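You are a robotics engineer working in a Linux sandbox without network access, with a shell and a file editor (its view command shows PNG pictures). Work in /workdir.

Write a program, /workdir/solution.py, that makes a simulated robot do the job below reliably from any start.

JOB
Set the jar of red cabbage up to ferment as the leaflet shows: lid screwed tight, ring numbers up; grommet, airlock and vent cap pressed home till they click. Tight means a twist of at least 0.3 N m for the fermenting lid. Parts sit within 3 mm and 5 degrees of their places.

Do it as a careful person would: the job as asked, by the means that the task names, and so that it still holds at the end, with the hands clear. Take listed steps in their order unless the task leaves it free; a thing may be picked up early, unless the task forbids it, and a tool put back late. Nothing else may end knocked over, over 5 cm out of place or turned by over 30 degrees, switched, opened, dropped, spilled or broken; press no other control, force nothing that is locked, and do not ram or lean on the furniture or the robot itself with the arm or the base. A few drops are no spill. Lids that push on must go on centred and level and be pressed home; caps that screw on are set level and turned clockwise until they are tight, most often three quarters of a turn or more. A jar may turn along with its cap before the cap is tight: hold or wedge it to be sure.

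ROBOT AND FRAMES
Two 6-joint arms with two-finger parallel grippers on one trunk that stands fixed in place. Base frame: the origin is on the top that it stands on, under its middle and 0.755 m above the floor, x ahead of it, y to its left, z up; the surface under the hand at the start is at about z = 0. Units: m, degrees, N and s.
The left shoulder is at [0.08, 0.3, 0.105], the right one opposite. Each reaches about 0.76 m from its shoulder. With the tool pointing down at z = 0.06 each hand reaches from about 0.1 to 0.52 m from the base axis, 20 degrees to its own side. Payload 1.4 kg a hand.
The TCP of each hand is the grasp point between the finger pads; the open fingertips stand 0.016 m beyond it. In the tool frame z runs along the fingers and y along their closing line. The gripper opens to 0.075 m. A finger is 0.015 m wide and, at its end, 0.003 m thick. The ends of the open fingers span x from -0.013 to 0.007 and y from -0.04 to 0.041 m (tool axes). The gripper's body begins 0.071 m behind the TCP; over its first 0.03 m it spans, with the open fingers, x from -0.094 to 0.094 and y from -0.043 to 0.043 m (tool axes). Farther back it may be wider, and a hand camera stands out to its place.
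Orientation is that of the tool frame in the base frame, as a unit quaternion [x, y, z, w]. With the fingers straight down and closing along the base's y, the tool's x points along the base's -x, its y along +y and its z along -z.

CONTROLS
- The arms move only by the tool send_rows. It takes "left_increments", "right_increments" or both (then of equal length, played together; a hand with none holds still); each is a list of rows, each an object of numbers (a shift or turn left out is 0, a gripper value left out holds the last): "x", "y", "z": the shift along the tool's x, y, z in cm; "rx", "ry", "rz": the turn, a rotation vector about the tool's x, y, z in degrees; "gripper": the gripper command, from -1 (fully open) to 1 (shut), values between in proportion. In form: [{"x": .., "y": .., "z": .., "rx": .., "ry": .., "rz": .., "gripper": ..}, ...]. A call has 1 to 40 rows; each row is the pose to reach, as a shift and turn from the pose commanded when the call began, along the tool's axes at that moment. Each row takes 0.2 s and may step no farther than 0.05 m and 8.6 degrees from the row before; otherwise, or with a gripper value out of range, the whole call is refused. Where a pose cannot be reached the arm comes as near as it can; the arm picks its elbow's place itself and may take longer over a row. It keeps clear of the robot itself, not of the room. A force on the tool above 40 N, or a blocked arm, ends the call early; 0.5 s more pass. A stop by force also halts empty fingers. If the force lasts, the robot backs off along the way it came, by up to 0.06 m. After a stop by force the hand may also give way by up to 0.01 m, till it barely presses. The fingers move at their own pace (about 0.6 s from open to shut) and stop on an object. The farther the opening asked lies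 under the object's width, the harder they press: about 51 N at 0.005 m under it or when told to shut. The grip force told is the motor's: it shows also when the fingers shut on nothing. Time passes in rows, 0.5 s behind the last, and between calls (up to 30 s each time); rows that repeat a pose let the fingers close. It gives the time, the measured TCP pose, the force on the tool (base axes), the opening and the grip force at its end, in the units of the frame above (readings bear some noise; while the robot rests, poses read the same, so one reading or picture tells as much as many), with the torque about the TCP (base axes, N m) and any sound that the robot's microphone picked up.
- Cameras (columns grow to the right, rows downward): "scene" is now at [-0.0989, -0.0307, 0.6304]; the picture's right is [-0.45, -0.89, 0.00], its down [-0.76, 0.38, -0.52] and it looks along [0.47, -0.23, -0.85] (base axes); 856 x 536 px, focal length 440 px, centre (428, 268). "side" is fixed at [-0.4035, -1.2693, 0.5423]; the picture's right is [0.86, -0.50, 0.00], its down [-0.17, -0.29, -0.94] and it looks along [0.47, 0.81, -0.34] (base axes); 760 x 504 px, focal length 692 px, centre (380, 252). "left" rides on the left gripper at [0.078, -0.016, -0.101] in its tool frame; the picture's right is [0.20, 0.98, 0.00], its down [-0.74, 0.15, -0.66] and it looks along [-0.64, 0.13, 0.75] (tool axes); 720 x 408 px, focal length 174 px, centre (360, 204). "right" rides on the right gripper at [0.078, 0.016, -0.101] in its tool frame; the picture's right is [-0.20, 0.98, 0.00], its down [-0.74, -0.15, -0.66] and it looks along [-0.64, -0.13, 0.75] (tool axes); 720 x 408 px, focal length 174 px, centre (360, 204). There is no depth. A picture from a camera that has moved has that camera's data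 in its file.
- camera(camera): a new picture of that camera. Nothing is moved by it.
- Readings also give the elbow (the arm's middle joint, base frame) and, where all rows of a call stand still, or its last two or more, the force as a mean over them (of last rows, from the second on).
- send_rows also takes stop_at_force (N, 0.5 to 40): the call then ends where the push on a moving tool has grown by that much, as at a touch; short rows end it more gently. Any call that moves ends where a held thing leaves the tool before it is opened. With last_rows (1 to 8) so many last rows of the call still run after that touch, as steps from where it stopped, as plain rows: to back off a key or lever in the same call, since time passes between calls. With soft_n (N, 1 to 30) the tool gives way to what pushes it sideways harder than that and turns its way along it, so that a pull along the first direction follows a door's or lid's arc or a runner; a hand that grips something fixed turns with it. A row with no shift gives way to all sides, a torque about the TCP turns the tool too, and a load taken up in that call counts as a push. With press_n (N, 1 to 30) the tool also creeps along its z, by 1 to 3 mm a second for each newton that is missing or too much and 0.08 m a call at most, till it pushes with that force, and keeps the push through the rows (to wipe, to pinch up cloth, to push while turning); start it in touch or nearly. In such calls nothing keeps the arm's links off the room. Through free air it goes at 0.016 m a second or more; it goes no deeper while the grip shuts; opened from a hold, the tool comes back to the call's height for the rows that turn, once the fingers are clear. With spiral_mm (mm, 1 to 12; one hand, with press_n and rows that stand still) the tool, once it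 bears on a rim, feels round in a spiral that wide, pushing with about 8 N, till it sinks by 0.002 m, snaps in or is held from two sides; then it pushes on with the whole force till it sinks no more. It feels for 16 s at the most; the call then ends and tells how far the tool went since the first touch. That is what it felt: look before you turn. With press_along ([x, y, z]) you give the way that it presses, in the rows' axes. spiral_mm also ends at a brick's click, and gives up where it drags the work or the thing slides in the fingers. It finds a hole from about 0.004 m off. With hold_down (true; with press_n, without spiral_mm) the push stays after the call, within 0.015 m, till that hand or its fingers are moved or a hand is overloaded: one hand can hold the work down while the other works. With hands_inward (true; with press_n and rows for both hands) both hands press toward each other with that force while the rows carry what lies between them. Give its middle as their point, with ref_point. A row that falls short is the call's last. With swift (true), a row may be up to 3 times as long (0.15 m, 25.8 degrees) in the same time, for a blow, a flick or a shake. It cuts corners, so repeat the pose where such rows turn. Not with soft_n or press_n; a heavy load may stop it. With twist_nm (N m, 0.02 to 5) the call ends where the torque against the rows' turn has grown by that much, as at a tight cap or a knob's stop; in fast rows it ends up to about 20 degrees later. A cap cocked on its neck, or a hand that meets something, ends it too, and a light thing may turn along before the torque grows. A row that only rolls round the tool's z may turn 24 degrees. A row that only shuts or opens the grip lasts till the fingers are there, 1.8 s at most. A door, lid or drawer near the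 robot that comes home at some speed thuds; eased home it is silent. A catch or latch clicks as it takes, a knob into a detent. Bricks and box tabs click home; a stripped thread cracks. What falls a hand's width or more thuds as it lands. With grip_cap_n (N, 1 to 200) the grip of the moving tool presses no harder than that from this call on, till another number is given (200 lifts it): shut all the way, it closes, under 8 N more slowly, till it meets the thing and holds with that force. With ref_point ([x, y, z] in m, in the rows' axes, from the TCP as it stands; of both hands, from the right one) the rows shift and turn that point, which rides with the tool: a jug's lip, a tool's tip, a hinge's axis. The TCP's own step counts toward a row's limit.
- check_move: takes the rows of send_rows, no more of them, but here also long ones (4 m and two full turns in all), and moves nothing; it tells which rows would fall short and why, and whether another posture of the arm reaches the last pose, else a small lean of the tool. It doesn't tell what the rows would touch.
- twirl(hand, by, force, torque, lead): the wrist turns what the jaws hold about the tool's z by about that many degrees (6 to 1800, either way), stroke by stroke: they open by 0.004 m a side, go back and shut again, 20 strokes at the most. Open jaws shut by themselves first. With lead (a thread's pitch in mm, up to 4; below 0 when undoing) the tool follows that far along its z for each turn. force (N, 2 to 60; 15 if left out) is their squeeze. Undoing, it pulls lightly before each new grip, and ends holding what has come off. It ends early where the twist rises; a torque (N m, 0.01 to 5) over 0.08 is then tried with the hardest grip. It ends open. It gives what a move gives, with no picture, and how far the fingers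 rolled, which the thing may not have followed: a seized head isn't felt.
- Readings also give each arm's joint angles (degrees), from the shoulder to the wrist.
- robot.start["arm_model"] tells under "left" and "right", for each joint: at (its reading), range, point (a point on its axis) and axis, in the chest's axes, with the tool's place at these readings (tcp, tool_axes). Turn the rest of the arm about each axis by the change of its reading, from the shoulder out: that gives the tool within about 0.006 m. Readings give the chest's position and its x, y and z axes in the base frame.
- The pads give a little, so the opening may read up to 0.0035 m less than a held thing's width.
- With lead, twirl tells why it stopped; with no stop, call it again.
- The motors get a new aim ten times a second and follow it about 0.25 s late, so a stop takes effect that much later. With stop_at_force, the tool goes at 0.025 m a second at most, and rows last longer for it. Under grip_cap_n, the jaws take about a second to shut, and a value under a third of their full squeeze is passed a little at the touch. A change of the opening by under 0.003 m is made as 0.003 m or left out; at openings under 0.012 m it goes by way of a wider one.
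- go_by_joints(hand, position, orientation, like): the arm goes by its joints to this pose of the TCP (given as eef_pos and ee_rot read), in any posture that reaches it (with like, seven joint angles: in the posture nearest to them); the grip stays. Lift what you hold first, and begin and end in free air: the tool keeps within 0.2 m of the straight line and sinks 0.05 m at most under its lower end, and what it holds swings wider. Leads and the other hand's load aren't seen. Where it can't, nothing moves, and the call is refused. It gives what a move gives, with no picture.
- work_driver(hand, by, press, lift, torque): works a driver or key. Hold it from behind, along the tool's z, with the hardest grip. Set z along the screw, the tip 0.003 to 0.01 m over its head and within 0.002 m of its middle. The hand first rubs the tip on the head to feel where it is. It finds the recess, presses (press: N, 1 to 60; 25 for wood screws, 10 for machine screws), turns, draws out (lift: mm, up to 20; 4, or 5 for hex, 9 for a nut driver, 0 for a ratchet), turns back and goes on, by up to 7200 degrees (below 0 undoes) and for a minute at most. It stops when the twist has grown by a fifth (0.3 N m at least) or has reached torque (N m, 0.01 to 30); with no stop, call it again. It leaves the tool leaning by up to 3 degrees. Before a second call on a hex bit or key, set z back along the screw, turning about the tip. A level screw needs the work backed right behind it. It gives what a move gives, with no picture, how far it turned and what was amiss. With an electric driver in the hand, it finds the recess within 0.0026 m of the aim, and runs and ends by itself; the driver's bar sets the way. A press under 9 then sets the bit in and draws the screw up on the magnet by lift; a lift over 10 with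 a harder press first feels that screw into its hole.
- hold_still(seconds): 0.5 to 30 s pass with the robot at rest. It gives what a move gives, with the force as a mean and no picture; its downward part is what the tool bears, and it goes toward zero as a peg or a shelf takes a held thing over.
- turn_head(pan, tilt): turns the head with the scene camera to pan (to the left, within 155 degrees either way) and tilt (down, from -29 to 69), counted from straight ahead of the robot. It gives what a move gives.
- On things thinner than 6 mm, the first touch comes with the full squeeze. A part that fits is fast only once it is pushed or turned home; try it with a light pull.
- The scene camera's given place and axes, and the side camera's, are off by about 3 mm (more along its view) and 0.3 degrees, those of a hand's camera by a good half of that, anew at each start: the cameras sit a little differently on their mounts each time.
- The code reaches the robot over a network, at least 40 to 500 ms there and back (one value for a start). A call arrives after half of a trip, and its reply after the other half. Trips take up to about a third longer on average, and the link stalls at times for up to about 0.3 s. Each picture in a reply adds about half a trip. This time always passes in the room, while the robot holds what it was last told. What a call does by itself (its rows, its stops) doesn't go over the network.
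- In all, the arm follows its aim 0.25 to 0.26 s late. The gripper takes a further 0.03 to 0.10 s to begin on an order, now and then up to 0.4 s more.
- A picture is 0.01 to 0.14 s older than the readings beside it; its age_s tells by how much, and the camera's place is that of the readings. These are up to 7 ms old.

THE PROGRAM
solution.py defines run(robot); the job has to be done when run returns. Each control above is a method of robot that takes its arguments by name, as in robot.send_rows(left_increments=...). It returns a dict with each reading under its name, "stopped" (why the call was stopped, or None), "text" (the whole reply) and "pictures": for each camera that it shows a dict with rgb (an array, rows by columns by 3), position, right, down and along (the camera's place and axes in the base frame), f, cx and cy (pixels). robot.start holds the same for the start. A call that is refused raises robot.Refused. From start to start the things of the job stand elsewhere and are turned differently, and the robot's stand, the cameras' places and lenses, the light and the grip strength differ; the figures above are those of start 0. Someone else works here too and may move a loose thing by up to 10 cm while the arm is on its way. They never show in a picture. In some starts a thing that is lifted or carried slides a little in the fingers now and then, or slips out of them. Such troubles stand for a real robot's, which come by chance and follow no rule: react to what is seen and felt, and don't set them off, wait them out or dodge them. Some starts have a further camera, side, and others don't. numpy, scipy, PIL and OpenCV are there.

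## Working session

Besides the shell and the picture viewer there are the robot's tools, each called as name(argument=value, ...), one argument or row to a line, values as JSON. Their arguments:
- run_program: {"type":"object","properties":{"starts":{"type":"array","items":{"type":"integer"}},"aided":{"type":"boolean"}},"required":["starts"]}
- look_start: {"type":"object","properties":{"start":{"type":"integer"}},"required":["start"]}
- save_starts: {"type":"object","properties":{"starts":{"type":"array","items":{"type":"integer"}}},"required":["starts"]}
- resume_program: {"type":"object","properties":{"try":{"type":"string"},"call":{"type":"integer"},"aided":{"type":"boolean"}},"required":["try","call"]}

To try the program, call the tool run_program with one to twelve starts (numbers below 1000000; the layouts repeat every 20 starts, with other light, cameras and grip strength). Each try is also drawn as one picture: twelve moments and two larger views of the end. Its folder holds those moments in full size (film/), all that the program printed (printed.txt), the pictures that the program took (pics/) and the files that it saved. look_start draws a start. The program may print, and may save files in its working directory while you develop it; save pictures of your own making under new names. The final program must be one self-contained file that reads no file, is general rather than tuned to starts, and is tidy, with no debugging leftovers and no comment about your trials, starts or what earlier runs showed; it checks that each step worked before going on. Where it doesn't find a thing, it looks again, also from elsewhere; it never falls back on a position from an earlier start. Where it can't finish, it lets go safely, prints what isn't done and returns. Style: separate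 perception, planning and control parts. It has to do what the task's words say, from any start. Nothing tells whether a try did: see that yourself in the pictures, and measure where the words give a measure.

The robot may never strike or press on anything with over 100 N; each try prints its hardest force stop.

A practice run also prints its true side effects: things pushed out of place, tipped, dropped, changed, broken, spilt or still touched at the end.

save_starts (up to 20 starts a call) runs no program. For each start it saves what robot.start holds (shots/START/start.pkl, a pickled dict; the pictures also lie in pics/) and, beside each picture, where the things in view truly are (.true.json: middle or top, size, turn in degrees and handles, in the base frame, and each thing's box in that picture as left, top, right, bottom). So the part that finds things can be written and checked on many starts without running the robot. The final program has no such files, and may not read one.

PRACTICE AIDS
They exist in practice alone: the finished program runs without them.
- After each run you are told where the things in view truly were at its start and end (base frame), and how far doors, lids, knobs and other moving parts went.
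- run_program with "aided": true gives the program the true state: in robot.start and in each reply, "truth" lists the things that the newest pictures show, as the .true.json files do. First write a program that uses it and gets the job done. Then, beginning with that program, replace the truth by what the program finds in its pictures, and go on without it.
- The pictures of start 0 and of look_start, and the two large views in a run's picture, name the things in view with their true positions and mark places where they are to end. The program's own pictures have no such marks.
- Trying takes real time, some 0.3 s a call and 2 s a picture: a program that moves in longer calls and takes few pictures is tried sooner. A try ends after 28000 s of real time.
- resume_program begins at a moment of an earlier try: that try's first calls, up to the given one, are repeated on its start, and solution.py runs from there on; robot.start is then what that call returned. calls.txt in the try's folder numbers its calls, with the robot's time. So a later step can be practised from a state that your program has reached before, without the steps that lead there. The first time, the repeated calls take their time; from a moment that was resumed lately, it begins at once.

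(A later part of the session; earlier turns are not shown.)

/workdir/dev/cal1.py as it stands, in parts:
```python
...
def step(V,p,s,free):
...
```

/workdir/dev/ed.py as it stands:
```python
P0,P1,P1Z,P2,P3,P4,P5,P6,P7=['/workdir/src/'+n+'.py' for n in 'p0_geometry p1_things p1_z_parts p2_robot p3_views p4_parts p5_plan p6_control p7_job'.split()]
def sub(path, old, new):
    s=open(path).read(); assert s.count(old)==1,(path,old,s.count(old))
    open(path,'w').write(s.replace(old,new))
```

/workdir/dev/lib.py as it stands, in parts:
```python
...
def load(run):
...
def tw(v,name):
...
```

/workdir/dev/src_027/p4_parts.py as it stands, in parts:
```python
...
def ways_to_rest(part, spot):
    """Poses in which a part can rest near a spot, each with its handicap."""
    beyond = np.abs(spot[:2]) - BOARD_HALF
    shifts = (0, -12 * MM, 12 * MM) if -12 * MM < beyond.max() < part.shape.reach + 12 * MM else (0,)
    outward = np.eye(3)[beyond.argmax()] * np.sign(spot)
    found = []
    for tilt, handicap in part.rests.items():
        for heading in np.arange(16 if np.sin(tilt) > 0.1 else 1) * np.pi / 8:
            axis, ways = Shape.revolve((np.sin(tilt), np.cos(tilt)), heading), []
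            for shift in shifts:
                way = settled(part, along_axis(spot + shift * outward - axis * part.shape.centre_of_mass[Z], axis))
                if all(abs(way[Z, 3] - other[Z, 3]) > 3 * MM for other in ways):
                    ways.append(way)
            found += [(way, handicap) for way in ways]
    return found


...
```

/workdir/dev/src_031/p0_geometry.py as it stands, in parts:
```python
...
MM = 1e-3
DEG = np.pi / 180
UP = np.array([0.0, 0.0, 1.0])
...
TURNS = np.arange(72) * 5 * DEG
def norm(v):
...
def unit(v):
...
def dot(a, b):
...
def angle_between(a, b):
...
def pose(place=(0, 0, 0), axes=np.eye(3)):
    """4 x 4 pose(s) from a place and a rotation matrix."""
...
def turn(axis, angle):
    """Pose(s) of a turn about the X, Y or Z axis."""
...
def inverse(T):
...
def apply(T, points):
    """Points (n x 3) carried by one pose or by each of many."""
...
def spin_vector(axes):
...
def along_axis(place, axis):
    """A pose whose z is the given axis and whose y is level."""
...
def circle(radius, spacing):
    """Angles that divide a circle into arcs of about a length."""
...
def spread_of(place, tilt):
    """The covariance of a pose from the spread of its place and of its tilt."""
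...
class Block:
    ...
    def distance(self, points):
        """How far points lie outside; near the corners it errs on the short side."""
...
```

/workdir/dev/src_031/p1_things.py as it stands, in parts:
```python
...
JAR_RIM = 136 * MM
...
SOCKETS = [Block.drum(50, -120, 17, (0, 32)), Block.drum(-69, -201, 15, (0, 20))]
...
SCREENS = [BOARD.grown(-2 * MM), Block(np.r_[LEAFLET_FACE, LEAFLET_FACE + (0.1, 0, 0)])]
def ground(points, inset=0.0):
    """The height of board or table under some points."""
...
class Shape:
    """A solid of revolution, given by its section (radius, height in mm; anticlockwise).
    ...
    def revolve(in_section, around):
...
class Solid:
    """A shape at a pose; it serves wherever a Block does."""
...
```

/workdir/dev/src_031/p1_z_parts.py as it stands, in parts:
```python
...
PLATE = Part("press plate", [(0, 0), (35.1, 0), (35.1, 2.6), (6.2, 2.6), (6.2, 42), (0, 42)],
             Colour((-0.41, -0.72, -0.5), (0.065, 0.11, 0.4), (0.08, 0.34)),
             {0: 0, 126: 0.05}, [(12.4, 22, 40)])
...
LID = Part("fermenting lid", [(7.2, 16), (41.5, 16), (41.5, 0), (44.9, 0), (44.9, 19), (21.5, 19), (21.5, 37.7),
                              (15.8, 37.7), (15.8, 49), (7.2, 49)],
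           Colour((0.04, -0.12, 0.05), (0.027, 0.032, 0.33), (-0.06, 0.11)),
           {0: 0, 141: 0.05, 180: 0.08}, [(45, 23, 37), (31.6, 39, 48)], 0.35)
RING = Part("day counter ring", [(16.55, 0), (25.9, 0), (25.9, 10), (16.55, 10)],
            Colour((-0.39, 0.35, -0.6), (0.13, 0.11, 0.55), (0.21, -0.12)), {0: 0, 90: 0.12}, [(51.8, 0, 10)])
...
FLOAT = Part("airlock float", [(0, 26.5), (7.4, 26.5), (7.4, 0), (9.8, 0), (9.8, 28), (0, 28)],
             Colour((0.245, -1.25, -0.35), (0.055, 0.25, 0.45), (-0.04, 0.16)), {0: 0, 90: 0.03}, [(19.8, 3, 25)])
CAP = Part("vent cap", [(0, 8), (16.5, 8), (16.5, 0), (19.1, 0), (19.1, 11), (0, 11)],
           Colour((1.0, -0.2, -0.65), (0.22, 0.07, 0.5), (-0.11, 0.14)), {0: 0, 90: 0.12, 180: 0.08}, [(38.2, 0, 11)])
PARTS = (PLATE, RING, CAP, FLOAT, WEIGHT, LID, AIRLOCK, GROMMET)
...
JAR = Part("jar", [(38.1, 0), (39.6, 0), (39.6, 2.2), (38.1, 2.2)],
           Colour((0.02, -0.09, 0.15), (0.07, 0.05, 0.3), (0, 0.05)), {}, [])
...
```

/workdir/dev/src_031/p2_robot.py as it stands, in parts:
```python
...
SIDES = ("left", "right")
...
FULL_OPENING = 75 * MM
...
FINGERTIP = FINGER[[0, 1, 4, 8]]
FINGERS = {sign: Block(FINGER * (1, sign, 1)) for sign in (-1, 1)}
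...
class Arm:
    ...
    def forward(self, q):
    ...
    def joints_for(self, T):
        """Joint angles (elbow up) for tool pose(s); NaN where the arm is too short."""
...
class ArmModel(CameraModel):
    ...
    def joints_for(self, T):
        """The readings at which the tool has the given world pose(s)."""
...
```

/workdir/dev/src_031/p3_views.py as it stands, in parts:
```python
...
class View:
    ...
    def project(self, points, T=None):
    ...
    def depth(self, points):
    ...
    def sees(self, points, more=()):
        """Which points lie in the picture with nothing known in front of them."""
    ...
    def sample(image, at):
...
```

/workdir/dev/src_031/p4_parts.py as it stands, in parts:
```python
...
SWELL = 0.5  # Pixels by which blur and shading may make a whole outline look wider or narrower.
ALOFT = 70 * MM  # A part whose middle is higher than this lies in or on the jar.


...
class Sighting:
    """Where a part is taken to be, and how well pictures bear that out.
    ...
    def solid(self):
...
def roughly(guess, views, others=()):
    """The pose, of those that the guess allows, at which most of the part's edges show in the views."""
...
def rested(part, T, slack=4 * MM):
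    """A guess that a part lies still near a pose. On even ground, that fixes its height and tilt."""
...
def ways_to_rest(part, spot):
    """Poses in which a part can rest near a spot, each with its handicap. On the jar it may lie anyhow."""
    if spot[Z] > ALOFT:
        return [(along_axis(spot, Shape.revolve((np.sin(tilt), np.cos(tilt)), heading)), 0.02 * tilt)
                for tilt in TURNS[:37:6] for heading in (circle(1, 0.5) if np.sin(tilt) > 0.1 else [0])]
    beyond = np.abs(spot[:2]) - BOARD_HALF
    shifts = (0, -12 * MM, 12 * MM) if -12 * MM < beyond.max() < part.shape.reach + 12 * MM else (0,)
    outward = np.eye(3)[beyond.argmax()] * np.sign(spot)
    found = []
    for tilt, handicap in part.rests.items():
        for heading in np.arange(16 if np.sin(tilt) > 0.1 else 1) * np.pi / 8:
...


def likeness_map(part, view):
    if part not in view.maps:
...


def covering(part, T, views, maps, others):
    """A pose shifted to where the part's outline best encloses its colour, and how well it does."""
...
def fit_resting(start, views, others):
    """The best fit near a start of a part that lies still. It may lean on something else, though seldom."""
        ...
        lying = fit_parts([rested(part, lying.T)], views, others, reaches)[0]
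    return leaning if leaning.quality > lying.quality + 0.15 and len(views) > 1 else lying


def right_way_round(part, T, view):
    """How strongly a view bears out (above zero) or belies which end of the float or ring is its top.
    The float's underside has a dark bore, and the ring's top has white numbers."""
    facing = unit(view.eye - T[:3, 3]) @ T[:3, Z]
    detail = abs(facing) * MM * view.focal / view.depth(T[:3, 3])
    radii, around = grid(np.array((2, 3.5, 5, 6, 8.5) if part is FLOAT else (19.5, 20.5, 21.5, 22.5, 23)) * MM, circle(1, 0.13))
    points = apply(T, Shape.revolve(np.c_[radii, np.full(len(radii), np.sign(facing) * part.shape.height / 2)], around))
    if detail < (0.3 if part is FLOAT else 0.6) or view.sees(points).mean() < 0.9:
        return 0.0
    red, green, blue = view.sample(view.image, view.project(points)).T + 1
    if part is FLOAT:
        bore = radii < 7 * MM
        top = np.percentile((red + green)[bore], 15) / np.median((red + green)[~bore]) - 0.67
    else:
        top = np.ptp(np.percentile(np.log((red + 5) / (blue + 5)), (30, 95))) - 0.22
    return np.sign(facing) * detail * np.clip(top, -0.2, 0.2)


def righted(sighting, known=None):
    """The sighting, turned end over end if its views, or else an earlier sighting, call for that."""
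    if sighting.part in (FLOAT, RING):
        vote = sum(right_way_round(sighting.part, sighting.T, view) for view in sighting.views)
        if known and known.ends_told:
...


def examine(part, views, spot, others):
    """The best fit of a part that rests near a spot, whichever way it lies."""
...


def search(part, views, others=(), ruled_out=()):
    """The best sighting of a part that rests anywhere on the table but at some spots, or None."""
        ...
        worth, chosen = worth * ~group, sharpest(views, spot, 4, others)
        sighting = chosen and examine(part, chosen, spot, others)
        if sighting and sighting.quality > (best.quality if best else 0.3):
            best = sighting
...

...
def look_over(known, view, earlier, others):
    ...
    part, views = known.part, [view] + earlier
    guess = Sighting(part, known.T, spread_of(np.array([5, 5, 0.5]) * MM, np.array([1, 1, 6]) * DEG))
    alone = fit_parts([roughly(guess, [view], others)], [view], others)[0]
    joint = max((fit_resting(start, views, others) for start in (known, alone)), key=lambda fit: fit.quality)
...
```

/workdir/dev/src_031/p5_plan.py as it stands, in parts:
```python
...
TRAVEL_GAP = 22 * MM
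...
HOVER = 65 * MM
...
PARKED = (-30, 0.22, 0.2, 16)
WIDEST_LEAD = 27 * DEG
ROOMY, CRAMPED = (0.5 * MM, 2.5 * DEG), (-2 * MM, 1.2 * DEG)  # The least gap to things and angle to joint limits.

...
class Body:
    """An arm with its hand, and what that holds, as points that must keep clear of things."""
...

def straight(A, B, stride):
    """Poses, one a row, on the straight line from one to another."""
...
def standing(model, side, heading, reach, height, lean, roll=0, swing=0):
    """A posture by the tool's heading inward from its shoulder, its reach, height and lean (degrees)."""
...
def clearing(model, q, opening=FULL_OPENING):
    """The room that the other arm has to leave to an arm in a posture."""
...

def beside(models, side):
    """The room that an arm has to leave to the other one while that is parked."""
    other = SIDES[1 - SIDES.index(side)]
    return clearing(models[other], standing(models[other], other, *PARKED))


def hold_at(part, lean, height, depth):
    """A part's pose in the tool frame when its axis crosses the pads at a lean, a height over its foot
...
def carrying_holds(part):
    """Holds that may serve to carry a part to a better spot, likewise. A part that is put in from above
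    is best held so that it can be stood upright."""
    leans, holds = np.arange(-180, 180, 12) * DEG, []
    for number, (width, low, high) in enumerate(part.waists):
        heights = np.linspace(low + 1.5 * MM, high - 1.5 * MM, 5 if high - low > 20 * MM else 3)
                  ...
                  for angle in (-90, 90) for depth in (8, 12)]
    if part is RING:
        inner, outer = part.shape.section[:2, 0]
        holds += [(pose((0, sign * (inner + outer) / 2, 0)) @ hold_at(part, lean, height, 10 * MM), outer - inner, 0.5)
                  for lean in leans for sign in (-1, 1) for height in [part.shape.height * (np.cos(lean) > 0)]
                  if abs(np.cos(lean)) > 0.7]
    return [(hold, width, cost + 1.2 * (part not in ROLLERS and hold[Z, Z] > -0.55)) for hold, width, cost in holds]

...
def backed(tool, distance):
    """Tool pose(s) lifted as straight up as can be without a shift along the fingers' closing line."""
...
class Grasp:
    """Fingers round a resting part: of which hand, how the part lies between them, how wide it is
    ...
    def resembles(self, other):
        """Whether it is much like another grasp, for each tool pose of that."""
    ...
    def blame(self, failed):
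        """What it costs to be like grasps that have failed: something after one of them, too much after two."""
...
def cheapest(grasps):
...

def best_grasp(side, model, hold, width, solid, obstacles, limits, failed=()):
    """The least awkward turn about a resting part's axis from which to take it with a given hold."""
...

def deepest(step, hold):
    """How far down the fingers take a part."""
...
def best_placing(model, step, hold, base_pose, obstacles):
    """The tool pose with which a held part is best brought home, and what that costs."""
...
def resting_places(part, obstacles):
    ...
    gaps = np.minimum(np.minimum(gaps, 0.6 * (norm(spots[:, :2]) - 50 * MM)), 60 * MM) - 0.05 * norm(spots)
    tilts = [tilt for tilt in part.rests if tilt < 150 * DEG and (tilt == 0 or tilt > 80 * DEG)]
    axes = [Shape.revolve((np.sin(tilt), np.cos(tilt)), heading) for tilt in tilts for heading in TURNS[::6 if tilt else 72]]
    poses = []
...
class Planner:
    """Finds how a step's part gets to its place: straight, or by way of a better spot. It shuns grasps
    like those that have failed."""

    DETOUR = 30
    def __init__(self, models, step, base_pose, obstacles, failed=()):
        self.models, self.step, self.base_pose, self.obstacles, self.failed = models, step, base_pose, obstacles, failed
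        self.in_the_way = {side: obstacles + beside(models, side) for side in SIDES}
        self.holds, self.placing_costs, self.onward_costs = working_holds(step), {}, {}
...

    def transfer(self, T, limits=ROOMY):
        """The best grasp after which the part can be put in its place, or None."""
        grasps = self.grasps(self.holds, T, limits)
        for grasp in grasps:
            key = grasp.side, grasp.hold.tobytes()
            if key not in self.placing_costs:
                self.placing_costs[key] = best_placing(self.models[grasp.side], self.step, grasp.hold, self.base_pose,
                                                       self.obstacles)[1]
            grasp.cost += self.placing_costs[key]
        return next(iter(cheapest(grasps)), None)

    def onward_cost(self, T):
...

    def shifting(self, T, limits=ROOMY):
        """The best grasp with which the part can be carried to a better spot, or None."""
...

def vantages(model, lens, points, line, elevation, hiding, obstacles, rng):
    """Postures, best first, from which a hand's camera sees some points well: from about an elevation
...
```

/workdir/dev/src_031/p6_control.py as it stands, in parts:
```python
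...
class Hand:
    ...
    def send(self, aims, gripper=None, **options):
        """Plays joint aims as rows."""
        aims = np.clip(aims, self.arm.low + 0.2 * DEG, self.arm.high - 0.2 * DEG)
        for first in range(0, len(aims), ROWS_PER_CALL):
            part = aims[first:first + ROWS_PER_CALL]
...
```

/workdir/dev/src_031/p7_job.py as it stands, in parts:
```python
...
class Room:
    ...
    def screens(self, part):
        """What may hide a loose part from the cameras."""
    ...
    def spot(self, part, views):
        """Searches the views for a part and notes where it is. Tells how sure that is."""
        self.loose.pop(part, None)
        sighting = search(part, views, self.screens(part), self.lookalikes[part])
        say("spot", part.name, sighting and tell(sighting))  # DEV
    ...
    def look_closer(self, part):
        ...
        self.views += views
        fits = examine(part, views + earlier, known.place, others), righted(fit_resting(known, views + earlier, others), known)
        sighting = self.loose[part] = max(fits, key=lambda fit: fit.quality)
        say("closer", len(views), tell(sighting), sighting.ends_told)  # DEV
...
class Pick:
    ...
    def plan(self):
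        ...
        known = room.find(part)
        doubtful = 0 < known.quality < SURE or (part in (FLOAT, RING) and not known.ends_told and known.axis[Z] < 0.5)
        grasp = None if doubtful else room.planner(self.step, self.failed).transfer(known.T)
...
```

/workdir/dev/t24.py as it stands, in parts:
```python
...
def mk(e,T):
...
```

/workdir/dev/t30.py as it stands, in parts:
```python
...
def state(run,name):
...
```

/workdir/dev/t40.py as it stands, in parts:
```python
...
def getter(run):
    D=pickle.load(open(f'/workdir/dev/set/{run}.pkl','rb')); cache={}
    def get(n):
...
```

```bash
cd /workdir && cat > /tmp/e1.py <<'EOF'
import sys; sys.path.insert(0,'/workdir/dev')
from ed import *
# ---- perception: cap's two sides, leaning parts
sub(P4,'''ALOFT = 70 * MM  # A part whose middle is higher than this lies in or on the jar.
''','''ALOFT = 70 * MM  # A part whose middle is higher than this lies in or on the jar, or is held.
FACES = {FLOAT: (2, 3.5, 5, 6, 8.5), RING: (19.5, 20.5, 21.5, 22.5, 23), CAP: (12, 13.5, 15, 17, 18)}
''')
sub(P4,'''    """Poses in which a part can rest near a spot, each with its handicap. On the jar it may lie anyhow."""
    if spot[Z] > ALOFT:
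        return [(along_axis(spot, Shape.revolve((np.sin(tilt), np.cos(tilt)), heading)), 0.02 * tilt)
                for tilt in TURNS[:37:6] for heading in (circle(1, 0.5) if np.sin(tilt) > 0.1 else [0])]
''','''    """Poses in which a part can rest near a spot, each with its handicap."""
''')
sub(P4,'''def likeness_map(part, view):''','''def ways_to_lean(part, spot):
    """The same for a part that something props up. Unless it is on the jar, it still touches the ground."""
    found = []
    for tilt in TURNS[:37:6]:
        for heading in circle(1, 0.5) if np.sin(tilt) > 0.1 else [0]:
            T = along_axis(spot, Shape.revolve((np.sin(tilt), np.cos(tilt)), heading))
            corners = apply(T, part.shape.corners)
            found.append((pose(UP * (ground(corners) - corners[:, Z]).max() * (spot[Z] < ALOFT)) @ T, 0.02 * tilt))
    return found


def likeness_map(part, view):''')
sub(P4,'''    return leaning if leaning.quality > lying.quality + 0.15 and len(views) > 1 else lying
''','''    return leaning if leaning.quality > lying.quality + (0.15 if len(views) > 1 else 0.3) else lying
''')
s=open(P4).read(); a=s.index('def right_way_round'); b=s.index('def righted')
s=s[:a]+'''def right_way_round(part, T, view):
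    """How strongly a view bears out (above zero) or belies which end of a part is its top, by rings of points
    on the end that shows. The float and the cap are hollow and dark below, and the ring's top has white numbers."""
    facing = unit(view.eye - T[:3, 3]) @ T[:3, Z]
    detail = abs(facing) * MM * view.focal / view.depth(T[:3, 3])
    rings = np.c_[np.array(FACES[part]) * MM, np.full(5, np.sign(facing) * part.shape.height / 2)]
    points = apply(T, Shape.revolve(rings[:, None], circle(1, 0.13)))
    if detail < (0.6 if part is RING else 0.3) or view.sees(points.reshape(-1, 3)).mean() < 0.9:
        return 0.0
    red, green, blue = np.moveaxis(view.sample(view.image, view.project(points)), -1, 0) + 1
    if part is FLOAT:
        top = np.percentile((red + green)[:4], 15) / np.median((red + green)[4]) - 0.67
    elif part is CAP:
        top = np.median(red[:3].min(0) / red[3:].max(0)) - 0.87
    else:
        top = np.ptp(np.percentile(np.log((red + 5) / (blue + 5)), (30, 95))) - 0.22
    return np.sign(facing) * detail * np.clip(top, -0.2, 0.2)


'''+s[b:]
a=s.index('def examine('); b=s.index('def search(')
s=s[:a]+'''def examine(part, views, spot, others, may_lean=False):
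    """The best fit of a part that rests near a spot, whichever way it lies."""
    maps = [cv2.GaussianBlur(likeness_map(part, view), (0, 0), max(0.5, 1.2 * MM * view.focal / view.depth(spot)))
            for view in views]

    def best_fit(leaning):
        ways = [(*covering(part, T, views, maps, others), handicap)
                for T, handicap in (ways_to_lean if leaning else ways_to_rest)(part, spot)]
        tried, fits = [], []
        for T, _, handicap in sorted(ways, key=lambda way: way[2] - way[1]):
            if len(tried) < 7 and sum(angle_between(T[:3, Z], axis) < 30 * DEG for axis in tried) < 3:
                tried.append(T[:3, Z])
                cov = spread_of(2.5 * MM, 10 * DEG) if leaning else rested(part, T, 3 * MM).cov
                fits.append((fit_resting(roughly(Sighting(part, T, cov), views, others), views, others), handicap))
        return max(fits, key=lambda fit: fit[0].quality - fit[1])[0]

    best = best_fit(spot[Z] > ALOFT)
    if may_lean and not best.aloft and best.quality < 0.65:
        propped = best_fit(True)
        best = propped if propped.quality > best.quality + 0.12 else best
    return righted(best)


'''+s[b:]
open(P4,'w').write(s)
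sub(P4,"    if sighting.part in (FLOAT, RING):\n","    if sighting.part in FACES:\n")
sub(P4,"def search(part, views, others=(), ruled_out=()):","def search(part, views, others=(), ruled_out=(), may_lean=False):")
sub(P4,"examine(part, chosen, spot, others)\n","examine(part, chosen, spot, others, may_lean)\n")
sub(P4,'''    guess = Sighting(part, known.T, spread_of(np.array([5, 5, 0.5]) * MM, np.array([1, 1, 6]) * DEG))
''','''    height, tilt = (5, 5) if known.aloft else (0.5, 1)
    guess = Sighting(part, known.T, spread_of(np.array([5, 5, height]) * MM, np.array([tilt, tilt, 6]) * DEG))
''')
sub(P1Z,"(-0.11, 0.14)), {0: 0, 90: 0.12, 180: 0.08}, [(38.2, 0, 11)])","(-0.11, 0.14)), {0: 0, 90: 0.12}, [(38.2, 0, 11)])")
sub(P7,"search(part, views, self.screens(part), self.lookalikes[part])","search(part, views, self.screens(part), self.lookalikes[part], part in self.handled)")
sub(P7,'''        fits = examine(part, views + earlier, known.place, others), righted(fit_resting(known, views + earlier, others), known)
''','''        fits = (examine(part, views + earlier, known.place, others, part in self.handled),
                righted(fit_resting(known, views + earlier, others), known))
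''')
sub(P7,"(part in (FLOAT, RING) and not known.ends_told","(part in FACES and not known.ends_told")
# ---- control: rows never too long
sub(P5,'''def straight(A, B, stride):''','''def subdivided(arm, postures):
    """The postures after the first, with more put in wherever a step is too long for one row."""
    tools = arm.forward(postures)
    steps = inverse(tools[:-1]) @ tools[1:]
    counts = np.maximum(norm(steps[:, :3, 3]) / (45 * MM), norm(spin_vector(steps[:, :3, :3])) / (8 * DEG)).astype(int)
    return np.concatenate([np.linspace(a, b, count + 2)[1:] for a, b, count in zip(postures, postures[1:], counts)])


def straight(A, B, stride):''')
sub(P6,'''        aims = np.clip(aims, self.arm.low + 0.2 * DEG, self.arm.high - 0.2 * DEG)
''','''        aims = subdivided(self.arm, np.r_[[self.aim], np.clip(aims, self.arm.low + 0.2 * DEG, self.arm.high - 0.2 * DEG)])
''')
EOF
python3 /tmp/e1.py && cat dev/t40.py | head -60; cat dev/t60.py | head -40
```

```text
"""part finder on logged views: t40.py survey|looks [run pattern] [part pattern]"""
from lib import *
from t24 import mk
from multiprocessing import Pool
cv2.setNumThreads(1)
def say(*a): pass
def truth_pose(e,p):
    t=e['truth'].get(p.name)
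    if t is None: return None
    c=np.array(t['centre'])-np.r_[e['truth']['fermenting board']['centre'][:2],0]; tilt=t['tilt']*DEG
    if 1<tilt<2.5: return along_axis(c,np.r_[-np.sin(tilt)*np.array([np.cos(t['yaw']*DEG),np.sin(t['yaw']*DEG)]),np.cos(tilt)])
    be=np.abs(c[:2])-BOARD_HALF; return along_axis(c,UP*np.cos(tilt)+np.eye(3)[be.argmax()]*np.sign(c)*np.sin(tilt))
def getter(run):
    D=pickle.load(open(f'/workdir/dev/set/{run}.pkl','rb')); cache={}
    def get(n):
        if n not in cache:
            e=D['L'][n]; e=dict(e,pic=dict(e['pic'],rgb=cv2.imdecode(e['pic']['rgb'],1))); cache[n]=mk(e,e['T']); cache[n].n=n
        return cache[n]
    return D,get
def err(s,T): return (np.nan,np.nan) if s is None or T is None else (norm(s.place-T[:3,3])/MM,abs(angle_between(s.axis,UP)-angle_between(T[:3,2],UP))/DEG)
def desc(s,T): return 'none' if s is None else 'q%.2f m%.2f s%.2f sh%.1f d=%s ang %.0f'%(s.quality,s.match,s.sharp,s.shown,np.round((s.place-T[:3,3])/MM,1),err(s,T)[1])
def job(run):
    D,get=getter(run); S=[n for n,e in D['L'].items() if e['tag']=='survey']; views=[get(n) for n in S]; found={}; out=[]
    for p in PARTS:
        t0=time.process_time(); T=truth_pose(D['L'][S[-1]],p)
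        if PP not in p.name+'.':
            if T is not None: found[p]=Sighting(p,T,LOOSE_)
            continue
        s=search(p,views,[x.solid for x in found.values()]+SOCKETS+SCREENS); out.append(('survey',run,p.name,0,err(s,T),s and s.quality,desc(s,T),time.process_time()-t0))
        if s: found[p]=s
    if MODE=='looks':
      for p in [st.part for st in LEAFLET if st.part in found and PP in st.part.name+'.']:
        known=found.pop(p); mine=[]; others=[x.solid for x in found.values()]+SCREENS
        for k,n in enumerate([n for tag,n in D['looks'] if tag==p.name]):
            v=get(n); T=truth_pose(v.e,p)
            if T[2,3]>.06 or v.e['truth'][p.name]['at']<max(t['at'] for t in v.e['truth'].values()): continue
            t0=time.process_time()
            s=look_over(known,v,mine[-2:] or sharpest(views,known.place,2,others),others)
            moved=norm(T[:3,3]-known.place)>.009
            ok=s is not None and s.quality>.4 and norm(s.place-known.place)<12*MM
            if moved and not v.sees(known.place[None])[0]: ok=False
            out.append(('look' if ok else 'moved' if moved else 'LOST',run,p.name,n,err(s,T),s and s.quality,desc(s,T)+' '+known.debug,time.process_time()-t0))
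            if ok: known=s; mine.append(v)
            else:
                mine=[]; views2=[v]+([get(n+1)] if n+1 in D['L'] and D['L'][n+1]['cam']=='scene' else [])
                s=search(p,views2,others+SOCKETS+SCREENS); out.append(('again',run,p.name,n,err(s,T),s and s.quality,desc(s,T),0))
                known=s if s and (err(s,T)[0]<6 or p in ROLLERS) else Sighting(p,T,LOOSE_); views=views2 if moved else views
    return out
LOOSE_=spread_of(2*MM,3*DEG)
MODE,RP,PP=(sys.argv[1:]+['','',''])[:3]
if __name__=='__main__':
    runs=[f.split('/')[-1][:-4] for f in sorted(glob.glob(f'/workdir/dev/set/*{RP}*.pkl'))]
    R=[r for o in Pool(2).map(job,runs,1) for r in o]
    for kind in('survey','look','again'):
        for p in PARTS:
            X=[r for r in R if r[0]==kind and r[2]==p.name]
            if X: E=np.array([r[4] for r in X]); print('%-6s %-8s n%3d pos med %.1f p90 %.1f max %.1f | ang med %.1f p90 %.1f max %.0f | q med %.2f min %.2f | %.2fs'%(kind,p.name.split()[-1],len(X),*np.nanpercentile(E[:,0],[50,90,100]),*np.nanpercentile(E[:,1],[50,90,100]),np.median([r[5] or 0 for r in X]),min(r[5] or 0 for r in X),np.mean([r[7] for r in X])))
    for r in R:
        if r[0] in('LOST','moved') or (r[0]!='moved' and not(r[4][0]<4.5 and r[4][1]<12)): print(r[0],r[1][4:],r[2].split()[-1],r[3],r[6])
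"""search_jar on logged inspect views: positives and negatives. t60.py RUNPATTERN"""
from lib import *
from t24 import mk
from multiprocessing import Pool
cv2.setNumThreads(1)
def say(*a): pass
def fits(run):
    f=open(f'/workdir/runs/{run}/fits.pkl','rb')
    while True:
        try: yield pickle.load(f)
        except EOFError: return
def job(run):
    L=load(run); out=[]; last={}
    for f in fits(run):
        if f['label']=='inspect': last[f['tag']]=f
    for k,st in enumerate(LEAFLET):
        if st.part.name not in last: continue
        ns=list(last[st.part.name]['views']); 
        if not ns: continue
        views=[mk(L[n],L[n]['T']) for n in ns]
        for v,n in zip(views,ns): v.n=n
        for kind,j in (('pos',k),('neg',k+1)):
            if j>7 or (kind=='pos' and st.part is FLOAT): continue
            p=LEAFLET[j].part; others=[Solid(s.part.shape,home(s.part)) for s in LEAFLET[:j]]+SOCKETS+SCREENS
            t0=time.process_time(); s=search_jar(p,views,others)
            s=s or Sighting(p,home(p),0)
            out.append((kind,p.name,run,s.quality,s.match,norm(s.place-home(p)[:3,3])/MM,angle_between(s.axis,UP)/DEG,time.process_time()-t0))
    return out
if __name__=='__main__':
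    runs=[f.split('/')[-1] for f in sorted(glob.glob(f'/workdir/runs/{sys.argv[1]}'))]
    R=[r for o in Pool(2).map(job,runs,1) for r in o]
    for kind in('pos','neg'):
        for st in LEAFLET:
            X=[r for r in R if r[0]==kind and r[1]==st.part.name]
            if X: print(kind,st.part.name.split()[-1].ljust(8),' '.join('%.2f/%.2f'%r[3:5]+('(%.0f,%.0f)'%r[5:7] if kind=='pos' else '') for r in X),'%.0fs'%np.mean([r[7] for r in X]))
```

```bash
cd /workdir && cat > dev/t83.py <<'EOF'
"""search on logged views: t83.py RUN part from to"""
from t30 import *
from t24 import mk
run,name=sys.argv[1:3]; a,b=map(int,sys.argv[3:5]); L=load(run); models,base,loose,placed,step=state(run,name)
V=[mk(L[n],L[n]['T']) for n in range(a,b)]
others=[Solid(p.shape,x) for p,x in (*loose.items(),*placed.items()) if p not in(JAR,step.part)]+SOCKETS+SCREENS
for lean in (False,True):
    t0=time.time(); s=search(step.part,V,others,(),lean)
    print(lean,s and 'q%.2f m%.2f %s tilt %.0f told %s'%(s.quality,s.match,s.place/MM,angle_between(s.axis,UP)/DEG,s.ends_told),'true',tw(V[-1],name)/MM,V[-1].e['truth'][name]['tilt'],'%.1fs'%(time.time()-t0))
EOF
export OMP_NUM_THREADS=1 OPENBLAS_NUM_THREADS=1; (python3 dev/t83.py 031_start128 "fermenting lid" 77 86; python3 dev/t83.py 031_start128 "fermenting lid" 77 101;python3 dev/t83.py 031_start122 "vent cap" 152 161) & (python3 dev/t83.py 031_start120 "day counter ring" 109 118 > /tmp/o2;  python3 dev/t83.py 031_start120 "day counter ring" 109 130 >> /tmp/o2); wait; cat /tmp/o2
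```

```text
False q0.46 m0.37 [24.017 94.388 36.602] tilt 0 told False true [ 26. 106.  51.] 21 9.9s
True q0.89 m0.91 [ 25.77  105.592  51.574] tilt 21 told False true [ 26. 106.  51.] 21 7.1s
False q0.43 m0.31 [ 22.53  102.795  36.643] tilt 1 told False true [ 26. 106.  51.] 21 11.7s
True q0.88 m0.87 [ 25.937 105.634  51.084] tilt 21 told False true [ 26. 106.  51.] 21 8.6s
False q0.78 m0.54 [ 167.525 -373.057    5.731] tilt 179 told True true [ 168. -374.    6.] 180 1.7s
True q0.78 m0.54 [ 167.525 -373.057    5.731] tilt 179 told True true [ 168. -374.    6.] 180 1.4s
False q0.45 m0.41 [  68.358 -109.7     16.914] tilt 0 told True true [  61. -107.   30.] 31 7.8s
True q0.84 m0.79 [  60.785 -107.205   29.818] tilt 31 told True true [  61. -107.   30.] 31 3.9s
False q0.48 m0.34 [  63.606 -114.009   17.455] tilt 0 told True true [  61. -107.   30.] 31 9.4s
True q0.83 m0.77 [  60.779 -107.274   29.961] tilt 30 told True true [  61. -107.   30.] 31 6.6s
```

```bash
cd /workdir && cat > /tmp/e2.py <<'EOF'
import sys; sys.path.insert(0,'/workdir/dev')
from ed import *
sub(P5,'''ROOMY, CRAMPED =''','''MEETING_PLACE = np.array([(-130, -130, 200), (110, 130, 330)]) * MM
ROOMY, CRAMPED =''')
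sub(P5,'''def beside(models, side):
    """The room that an arm has to leave to the other one while that is parked."""
    other = SIDES[1 - SIDES.index(side)]
    return clearing(models[other], standing(models[other], other, *PARKED))
''','''def opposite(side):
    return SIDES[1 - SIDES.index(side)]


def parked(models, side):
    """The room that the other arm has to leave to a parked one."""
    return clearing(models[side], standing(models[side], side, *PARKED))
''')
sub(P5,"{side: obstacles + beside(models, side) for side in SIDES}","{side: obstacles + parked(models, opposite(side)) for side in SIDES}")
sub(P5,'''    if part is RING:
        inner, outer = part.shape.section[:2, 0]
        holds += [(pose((0, sign * (inner + outer) / 2, 0)) @ hold_at(part, lean, height, 10 * MM), outer - inner, 0.5)
                  for lean in leans for sign in (-1, 1) for height in [part.shape.height * (np.cos(lean) > 0)]
                  if abs(np.cos(lean)) > 0.7]
''','''    if part in (RING, LID):
        (inner, outer), depth = (section[:2, 0], 10 * MM) if part is RING else (section[2:4, 0], 5 * MM)
        holds += [(pose((0, sign * (inner + outer) / 2, 0)) @ hold_at(part, lean, height, depth), outer - inner, 0.5)
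                  for lean in leans for sign in (-1, 1) for height in [part.shape.height * (np.cos(lean) > 0)]
                  if np.cos(lean) < -0.7 or (np.cos(lean) > 0.7 and part is RING)]
    if part is PLATE:
        foot, face = section[1:3, 1]
        holds += [(pose((2 * MM, 0, part.shape.radius + 3 * MM)) @ turn(X, angle * DEG) @ pose(-UP * (foot + face) / 2),
                   face - foot, 0.0) for angle in (-90, 90)]
''')
sub(P5,'''    """Holds that may serve to carry a part to a better spot, likewise. A part that is put in from above
    is best held so that it can be stood upright."""
    leans, holds = np.arange(-180, 180, 12) * DEG, []
''','''    """Holds that may serve to carry a part, likewise: across its axis, by its ends, by its wall or by its
    disc. A part that is put in from above is best held so that it can be stood upright."""
    leans, section, holds = np.arange(-180, 180, 12) * DEG, part.shape.section, []
''')
s=open(P5).read(); a=s.index('def best_grasp('); b=s.index('def deepest(')
s=s[:a]+'''def fouls(tool, opening, solid):
    """Whether open fingers would run into a part, however thin, on their way down to a pose."""
    points = apply(inverse(backed(tool, np.arange(0, HOVER, 4 * MM)[:, None])) @ solid.T, solid.shape.surface)
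    points[..., Y] = np.abs(points[..., Y]) - opening / 2
    return FINGERS[1].distance(points).min() < CRAMPED[0]


def best_grasp(side, model, hold, width, solid, obstacles, limits, failed=()):
    """The least awkward turn about a part's axis from which to take it with a given hold."""
    tools = solid.T @ turn(Z, TURNS) @ inverse(hold)
    tips = apply(tools, np.r_[FINGERTIP + (0, width / 2, 0), FINGERTIP - (0, width / 2, 0)])
    steep = tools[:, Z, Z] < (0.2 if solid.T[Z, 3] > JAR_RIM else -0.5)
    tools = tools[steep & (np.abs(tools[:, Z, Y]) < 0.8) & ((tips[..., Z] - ground(tips)).min(1) > limits[0])]
    best = Grasp(side, hold, width)
    for spare, surcharge in ((18 * MM, 0), (9 * MM, 0.7)) if len(tools) else ():
        opening = min(FULL_OPENING, width + spare)
        ways = np.stack([backed(tools, distance) for distance in (0, 20 * MM, HOVER)], 1)
        cost = Body(model, opening).cost(ways, obstacles + [solid], *limits) + surcharge + 4 * np.square(tools[:, Z, Y])
        cost += Grasp(side, hold, width, tools).blame(failed)
        for i in np.argsort(cost)[:4]:
            if cost[i] < best.cost and not fouls(tools[i], opening, solid):
                best = Grasp(side, hold, width, tools[i], opening, cost[i])
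    return best


'''+s[b:]
open(P5,'w').write(s)
sub(P5,'''    tilts = [tilt for tilt in part.rests if tilt < 150 * DEG and (tilt == 0 or tilt > 80 * DEG)]
''','''    tilts = [tilt for tilt in (0, 90 * DEG) if tilt in part.rests]
''')
sub(P5,'''    """Finds how a step's part gets to its place: straight, or by way of a better spot. It shuns grasps
    like those that have failed."""
''','''    """Finds how a step's part gets to its place: straight, by way of a better spot, or by way of the other
    hand. It shuns grasps like those that have failed."""
''')
sub(P5,'''    def transfer(self, T, limits=ROOMY):
        """The best grasp after which the part can be put in its place, or None."""
        grasps = self.grasps(self.holds, T, limits)
        for grasp in grasps:
            key = grasp.side, grasp.hold.tobytes()
            if key not in self.placing_costs:
                self.placing_costs[key] = best_placing(self.models[grasp.side], self.step, grasp.hold, self.base_pose,
                                                       self.obstacles)[1]
            grasp.cost += self.placing_costs[key]
        return next(iter(cheapest(grasps)), None)
''','''    def placing_cost(self, side, hold):
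        key = side, hold.tobytes()
        if key not in self.placing_costs:
            self.placing_costs[key] = best_placing(self.models[side], self.step, hold, self.base_pose, self.obstacles)[1]
        return self.placing_costs[key]

    def transfer(self, T, limits=ROOMY):
        """The best grasp after which the part can be put in its place, or None."""
        grasps = self.grasps(self.holds, T, limits)
        for grasp in grasps:
            grasp.cost += self.placing_cost(grasp.side, grasp.hold)
        return next(iter(cheapest(grasps)), None)
''')
s=open(P5).read(); a=s.index('    def shifting('); b=s.index('def vantages(')
s=s[:a]+'''    def meeting(self, held, limits=CRAMPED):
        """How the other hand best takes the part in mid-air from the grasp that holds it, or None."""
        giver, side, shape = self.models[held.side], opposite(held.side), self.step.part.shape
        rng, count = np.random.default_rng(0), 4000
        poses = pose(rng.uniform(*MEETING_PLACE, (count, 3)), Rotation.from_quat(rng.normal(size=(count, 4))).as_matrix())
        shoulder = apply(giver.base, [self.models[side].arm.foot])[0]
        facing = dot(poses[:, :3, Z], unit(shoulder + 0.35 * UP - poses[:, :3, 3]))
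        poses = poses[facing > 0.5]
        tools = poses @ inverse(held.hold)
        costs = Body(giver, held.width, Solid(shape, held.hold)).cost(tools[:, None], self.obstacles, TRAVEL_GAP, 8 * DEG)
        holds = sorted(self.holds, key=lambda hold: hold[2] + self.placing_cost(side, hold[0]))[:3]
        options = []
        for i in np.argsort(costs - 3 * facing[facing > 0.5])[:min(12, np.isfinite(costs).sum())]:
            obstacles = self.obstacles + clearing(giver, giver.joints_for(tools[i]), held.width + 12 * MM)
            for hold, width, surcharge in holds:
                options.append(best_grasp(side, self.models[side], hold, width, Solid(shape, poses[i]), obstacles, limits))
                options[-1].cost += costs[i] + surcharge + self.placing_cost(side, hold)
        return next(iter(cheapest(options)), None)

    def detour(self, T, limits, onward):
        """The best grasp with which the part can be carried on in a given way, or None."""
        holds, options = carrying_holds(self.step.part), []
        for low, high in ((0, 0.55), (0.55, 1.2), (1.2, np.inf)):
            tried = []
            for grasp in self.grasps([hold for hold in holds if low <= hold[2] < high], T, limits):
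                if len(tried) < 8 and not any(grasp.resembles(other) for other in tried):
                    tried.append(grasp)
                    way = onward(grasp, limits)
                    grasp.cost += way.cost if way else np.inf
                    if way and way.cost < self.DETOUR:
                        return grasp
            options += tried
        return next(iter(cheapest(options)), None)

    def plan(self, T):
        """The grasp to begin with and where the part goes with it: "home", "down" or "over"; or None."""
        for limits, way in ((ROOMY, "home"), (ROOMY, "down"), (CRAMPED, "home"), (CRAMPED, "down"),
                            (ROOMY, "over"), (CRAMPED, "over")):
            onward = self.setting_down if way == "down" else self.meeting
            grasp = self.transfer(T, limits) if way == "home" else self.detour(T, limits, onward)
            if grasp:
                return grasp, way
        return None


'''+s[b:]
open(P5,'w').write(s)
EOF
python3 /tmp/e2.py && cat dev/t46.py && cat dev/dropped1.txt | head -60
```

```text
"""planner stress test: t46.py moved|dropped N [part]"""
import sys; B=sys.argv[1:]+['']; sys.argv=sys.argv[:1]
from t18 import *
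from multiprocessing import Pool
def case(seed):
    rng=np.random.default_rng(seed); s=seed%20; st,base,models,loose=world(s)
    steps=[x for x in LEAFLET if B[2] in x.part.name+'.']; step=steps[(seed//20+seed)%len(steps)]; k=LEAFLET.index(step); p=step.part
    stack={JAR:home(JAR),**{x.part:home(x.part) for x in LEAFLET[:k]}}; loose={x.part:loose[x.part] for x in LEAFLET[k:] if x.part in loose}
    if p not in loose: return None
    T0=loose.pop(p); obs=[BOARD,HOLDER,CABBAGE,JAR_WALL,*SOCKETS,*BACKDROP,HEAD_POST.moved(base),*(PEDESTAL.moved(base@pose((.06,y,.105))) for y in(.3,-.3))]+[Solid(q.shape,x) for q,x in (*loose.items(),*stack.items()) if q is not JAR]
    for _ in range(200):
        d=Shape.revolve((rng.uniform(.03,.1),0),rng.uniform(0,7))
        if B[0]=='moved': T=settled(p,pose(d)@T0)
        else:
            c=T0[:3,3]*rng.uniform()+d; c[2]=.018; w=ways_to_rest(p,c); tilts=list(p.rests); tilt=tilts[rng.integers(len(tilts))]
            if p in(RING,FLOAT) and rng.uniform()<.3: tilt=np.pi
            T=settled(p,along_axis(c,Shape.revolve((np.sin(tilt),np.cos(tilt)),rng.uniform(0,7))))
        if min(o.distance(apply(T,p.shape.surface)).min() for o in obs[1:])>.004 and min(norm((apply(base,[m.arm.foot])[0]-T[:3,3])[:2]) for m in models.values())>.11: break
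    return s,base,models,step,T,obs,stack,loose
def job(seed):
    c=case(seed)
    if c is None: return
    s,base,models,step,T,obs,stack,loose=c; t0=time.process_time(); line='%4d L%-2d %-8s %s t%.0f:'%(seed,s,step.part.name.split()[-1],np.round(T[:3,3]/MM),angle_between(T[:3,2],UP)/DEG); kind='fail'
    P=Planner(models,step,stack[step.base],obs)
    for n in range(4):
        r=P.plan(T)
        if r is None: line+=' NONE'; break
        line+=' '+show(r[0],step)
        if r[1]: kind='direct' if n==0 else 'shift%d'%n; break
        w=P.setting_down(r[0]); T=w.tool@w.hold; line+=' -> %s t%.0f'%(np.round(T[:2,3]/MM),angle_between(T[:3,2],UP)/DEG)
    return step.part.name,kind,line+' %.0fs'%(time.process_time()-t0)
if __name__=='__main__':
    R=[]
    for r in Pool(2).imap(job,range(int(B[1]))):
        if r:
            R.append(r)
            if r[1]!='direct': print(r[1],r[2],flush=True)
    import collections
    for p in STEP_OF: print(p.name,dict(collections.Counter(r[1] for r in R if r[0]==p.name)))
fail    1 L1  weight   [95. 42. 28.] t180: l 144 c52.8 o9 w66 -> [-60. 140.] t90 l 120 c48.3 o9 w66 -> [ 60. 140.] t90 l 120 c48.3 o9 w66 -> [ 60. 140.] t90 l 120 c48.3 o9 w66 -> [ 60. 140.] t90 182s
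fail    2 L2  lid      [-88. 280.  40.] t134: l-132 c61.2 o18 -> [  0. 250.] t141 l-120 c60.6 o18 -> [ 60. 140.] t141 l-108 c60.5 o18 -> [ 60. 140.] t141 l-108 c60.5 o18 -> [ 60. 140.] t141 252s
fail    3 L3  ring     [ -96. -102.   17.] t180: l-132 c51.0 o18 -> [-40. 200.] t90 r 132 c47.1 o18 -> [ 40. 200.] t90 r 132 c47.0 o18 -> [ 40. 200.] t90 r 132 c47.0 o18 -> [ 40. 200.] t90 102s
shift1    5 L5  airlock  [  84. -143.   50.] t180: r-132 c7.2 o18 w7 -> [  50. -200.] t90 r  75 c2.4 o18 13s
shift1    6 L6  float    [-69. -86.  26.] t180: r-132 c17.8 o18 -> [ 60. 140.] t90 l -75 c6.4 o18 9s
shift2    7 L7  cap      [147. -27.   6.] t180: l-132 c55.3 o9 -> [-40. 200.] t90 r 108 c7.6 o18 -> [-40. 200.] t90 l  44 c5.1 o18 15s
fail    8 L8  plate    [-105.   91.   29.] t124: l 108 c60.4 o18 -> [-70. 200.] t126 l  96 c57.4 o18 -> [-70. 200.] t126 l  96 c57.1 o18 -> [-70. 200.] t126 l  96 c57.1 o18 -> [-70. 200.] t126 32s
fail   10 L10 lid      [-24. 369.  28.] t135: l-108 c60.6 o18 -> [ 60. 140.] t141 l-108 c60.5 o18 -> [ 60. 140.] t141 l-108 c60.5 o18 -> [ 60. 140.] t141 l-108 c60.5 o18 -> [ 60. 140.] t141 233s
shift1   13 L13 airlock  [ 203. -179.   38.] t180: r-132 c6.1 o18 -> [ -70. -130.] t90 r  75 c2.3 o18 7s
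fail   16 L16 plate    [  -6. -125.   30.] t126: r  96 c57.5 o18 -> [ -70. -130.] t126 r  96 c57.2 o18 -> [ -70. -130.] t126 r  96 c57.2 o18 -> [ -70. -130.] t126 r  96 c57.2 o18 -> [ -70. -130.] t126 30s
fail   17 L17 weight   [109. 192.  28.] t180: l-132 c49.4 o9 w66 -> [-40. 200.] t90 l  84 c48.2 o18 -> [-40. 200.] t90 l  84 c48.2 o18 -> [-40. 200.] t90 l  84 c48.2 o18 -> [-40. 200.] t90 169s
fail   18 L18 lid      [-71. 248.  37.] t180: r-132 c61.1 o18 -> [  10. -190.] t141 r-108 c60.5 o18 -> [  10. -190.] t141 r-108 c60.5 o18 -> [  10. -190.] t141 r-108 c60.5 o18 -> [  10. -190.] t141 278s
fail   19 L19 ring     [  81. -154.   17.] t180: r 144 c52.9 o18 -> [-40. 200.] t90 r 120 c46.9 o18 -> [-40. 200.] t90 r 120 c46.9 o18 -> [-40. 200.] t90 r 120 c46.9 o18 -> [-40. 200.] t90 92s
shift1   20 L0  airlock  [ -26. -428.   38.] t180: r-132 c6.8 o18 -> [-40. 200.] t90 l  95 c2.4 o18 8s
shift1   21 L1  float    [-109. -230.   26.] t0: r   0 c5.5 o18 -> [  10. -190.] t0 r  36 c2.5 o18 5s
fail   25 L5  lid      [ -1. 233.  40.] t135: r-180 c60.8 o18 -> [-60. 140.] t141 r 168 c60.6 o18 -> [-60. 140.] t141 r 168 c60.6 o18 -> [-60. 140.] t141 r 168 c60.6 o18 -> [-60. 140.] t141 417s
fail   26 L6  ring     [-146. -159.    5.] t180: l-144 c67.1 o9 -> [ -0. 250.] t90 r -48 c46.9 o18 -> [  0. 250.] t90 r -48 c46.9 o18 -> [  0. 250.] t90 r -48 c46.9 o18 -> [  0. 250.] t90 103s
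shift1   28 L8  airlock  [-95. 145.  50.] t180: r-132 c7.5 o18 w7 -> [  10. -190.] t90 r  85 c2.6 o18 16s
shift1   29 L9  float    [ -67. -149.   26.] t180: r-132 c17.8 o18 -> [ 60. 140.] t90 l -75 c6.5 o18 6s
shift2   30 L10 cap      [-40. -95.  18.] t180: r-132 c51.8 o18 -> [  10. -190.] t90 r  84 c9.4 o18 -> [-60. 140.] t90 l  44 c4.9 o18 10s
shift2   32 L12 weight   [166.  95.  33.] t90: l 132 c48.4 o9 w66 -> [   0. -260.] t90 r  48 c5.4 o18 -> [ -70. -130.] t0 l  15 c2.4 o18 57s
fail   34 L14 ring     [145.  -8.  26.] t90: l  84 c50.2 o18 -> [-40. 200.] t90 l  96 c47.1 o18 -> [  0. 150.] t90 l 108 c46.9 o18 -> [ 60. 140.] t90 l 120 c46.9 o18 -> [ 40. 200.] t90 78s
shift1   35 L15 grommet  [  29. -159.   21.] t180: r-132 c20.4 o18 w12 -> [ 60. 140.] t90 l -55 c7.4 o18 13s
shift1   36 L16 airlock  [  28. -248.   50.] t180: l-132 c7.6 o18 -> [-60. 140.] t90 l  75 c2.2 o18 8s
shift1   37 L17 float    [ -2. -86.  22.] t90: r-180 c10.9 o18 w28 -> [  10. -190.] t90 r  95 c4.3 o18 4s
shift1   38 L18 cap      [ 78. -75.  31.] t90: r  96 c10.8 o18 -> [-60. 140.] t90 l  44 c4.9 o18 4s
shift1   44 L4  float    [150. -62.  14.] t180: r-132 c19.2 o18 -> [ -70. -130.] t90 r  85 c4.4 o18 5s
shift2   45 L5  cap      [  44. -191.   18.] t180: r 144 c51.2 o18 -> [-40. 200.] t90 r 108 c7.6 o18 -> [-40. 200.] t90 l  44 c5.1 o18 10s
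fail   48 L8  lid      [-36. 223.  40.] t135: l 156 c60.7 o18 -> [ 10. 190.] t141 l 156 c60.5 o18 -> [ 10. 190.] t141 l 156 c60.5 o18 -> [ 10. 190.] t141 l 156 c60.5 o18 -> [ 10. 190.] t141 320s
fail   49 L9  ring     [ -51. -111.   38.] t90: r 132 c47.6 o18 -> [-40. 200.] t90 r 120 c46.9 o18 -> [  10. -190.] t90 r 120 c46.9 o18 -> [  10. -190.] t90 r 120 c46.9 o18 -> [  10. -190.] t90 120s
shift1   53 L13 cap      [  23. -134.   31.] t90: r 108 c8.4 o18 -> [-40. 200.] t90 l  44 c5.1 o18 7s
fail   54 L14 plate    [-133.   79.   18.] t126: l-132 c62.2 o18 -> [-10. 150.] t126 l-108 c59.2 o18 -> [ -70. -130.] t126 r 108 c58.8 o18 -> [ -70. -130.] t126 r 108 c58.3 o18 -> [ -70. -130.] t126 75s
fail   55 L15 weight   [106.   8.  28.] t180: l 144 c50.6 o9 w66 -> [-60. 140.] t90 l  96 c48.3 o18 -> [-40. 200.] t90 l  96 c48.0 o18 -> [-40. 200.] t90 l  96 c48.0 o18 -> [-40. 200.] t90 180s
```

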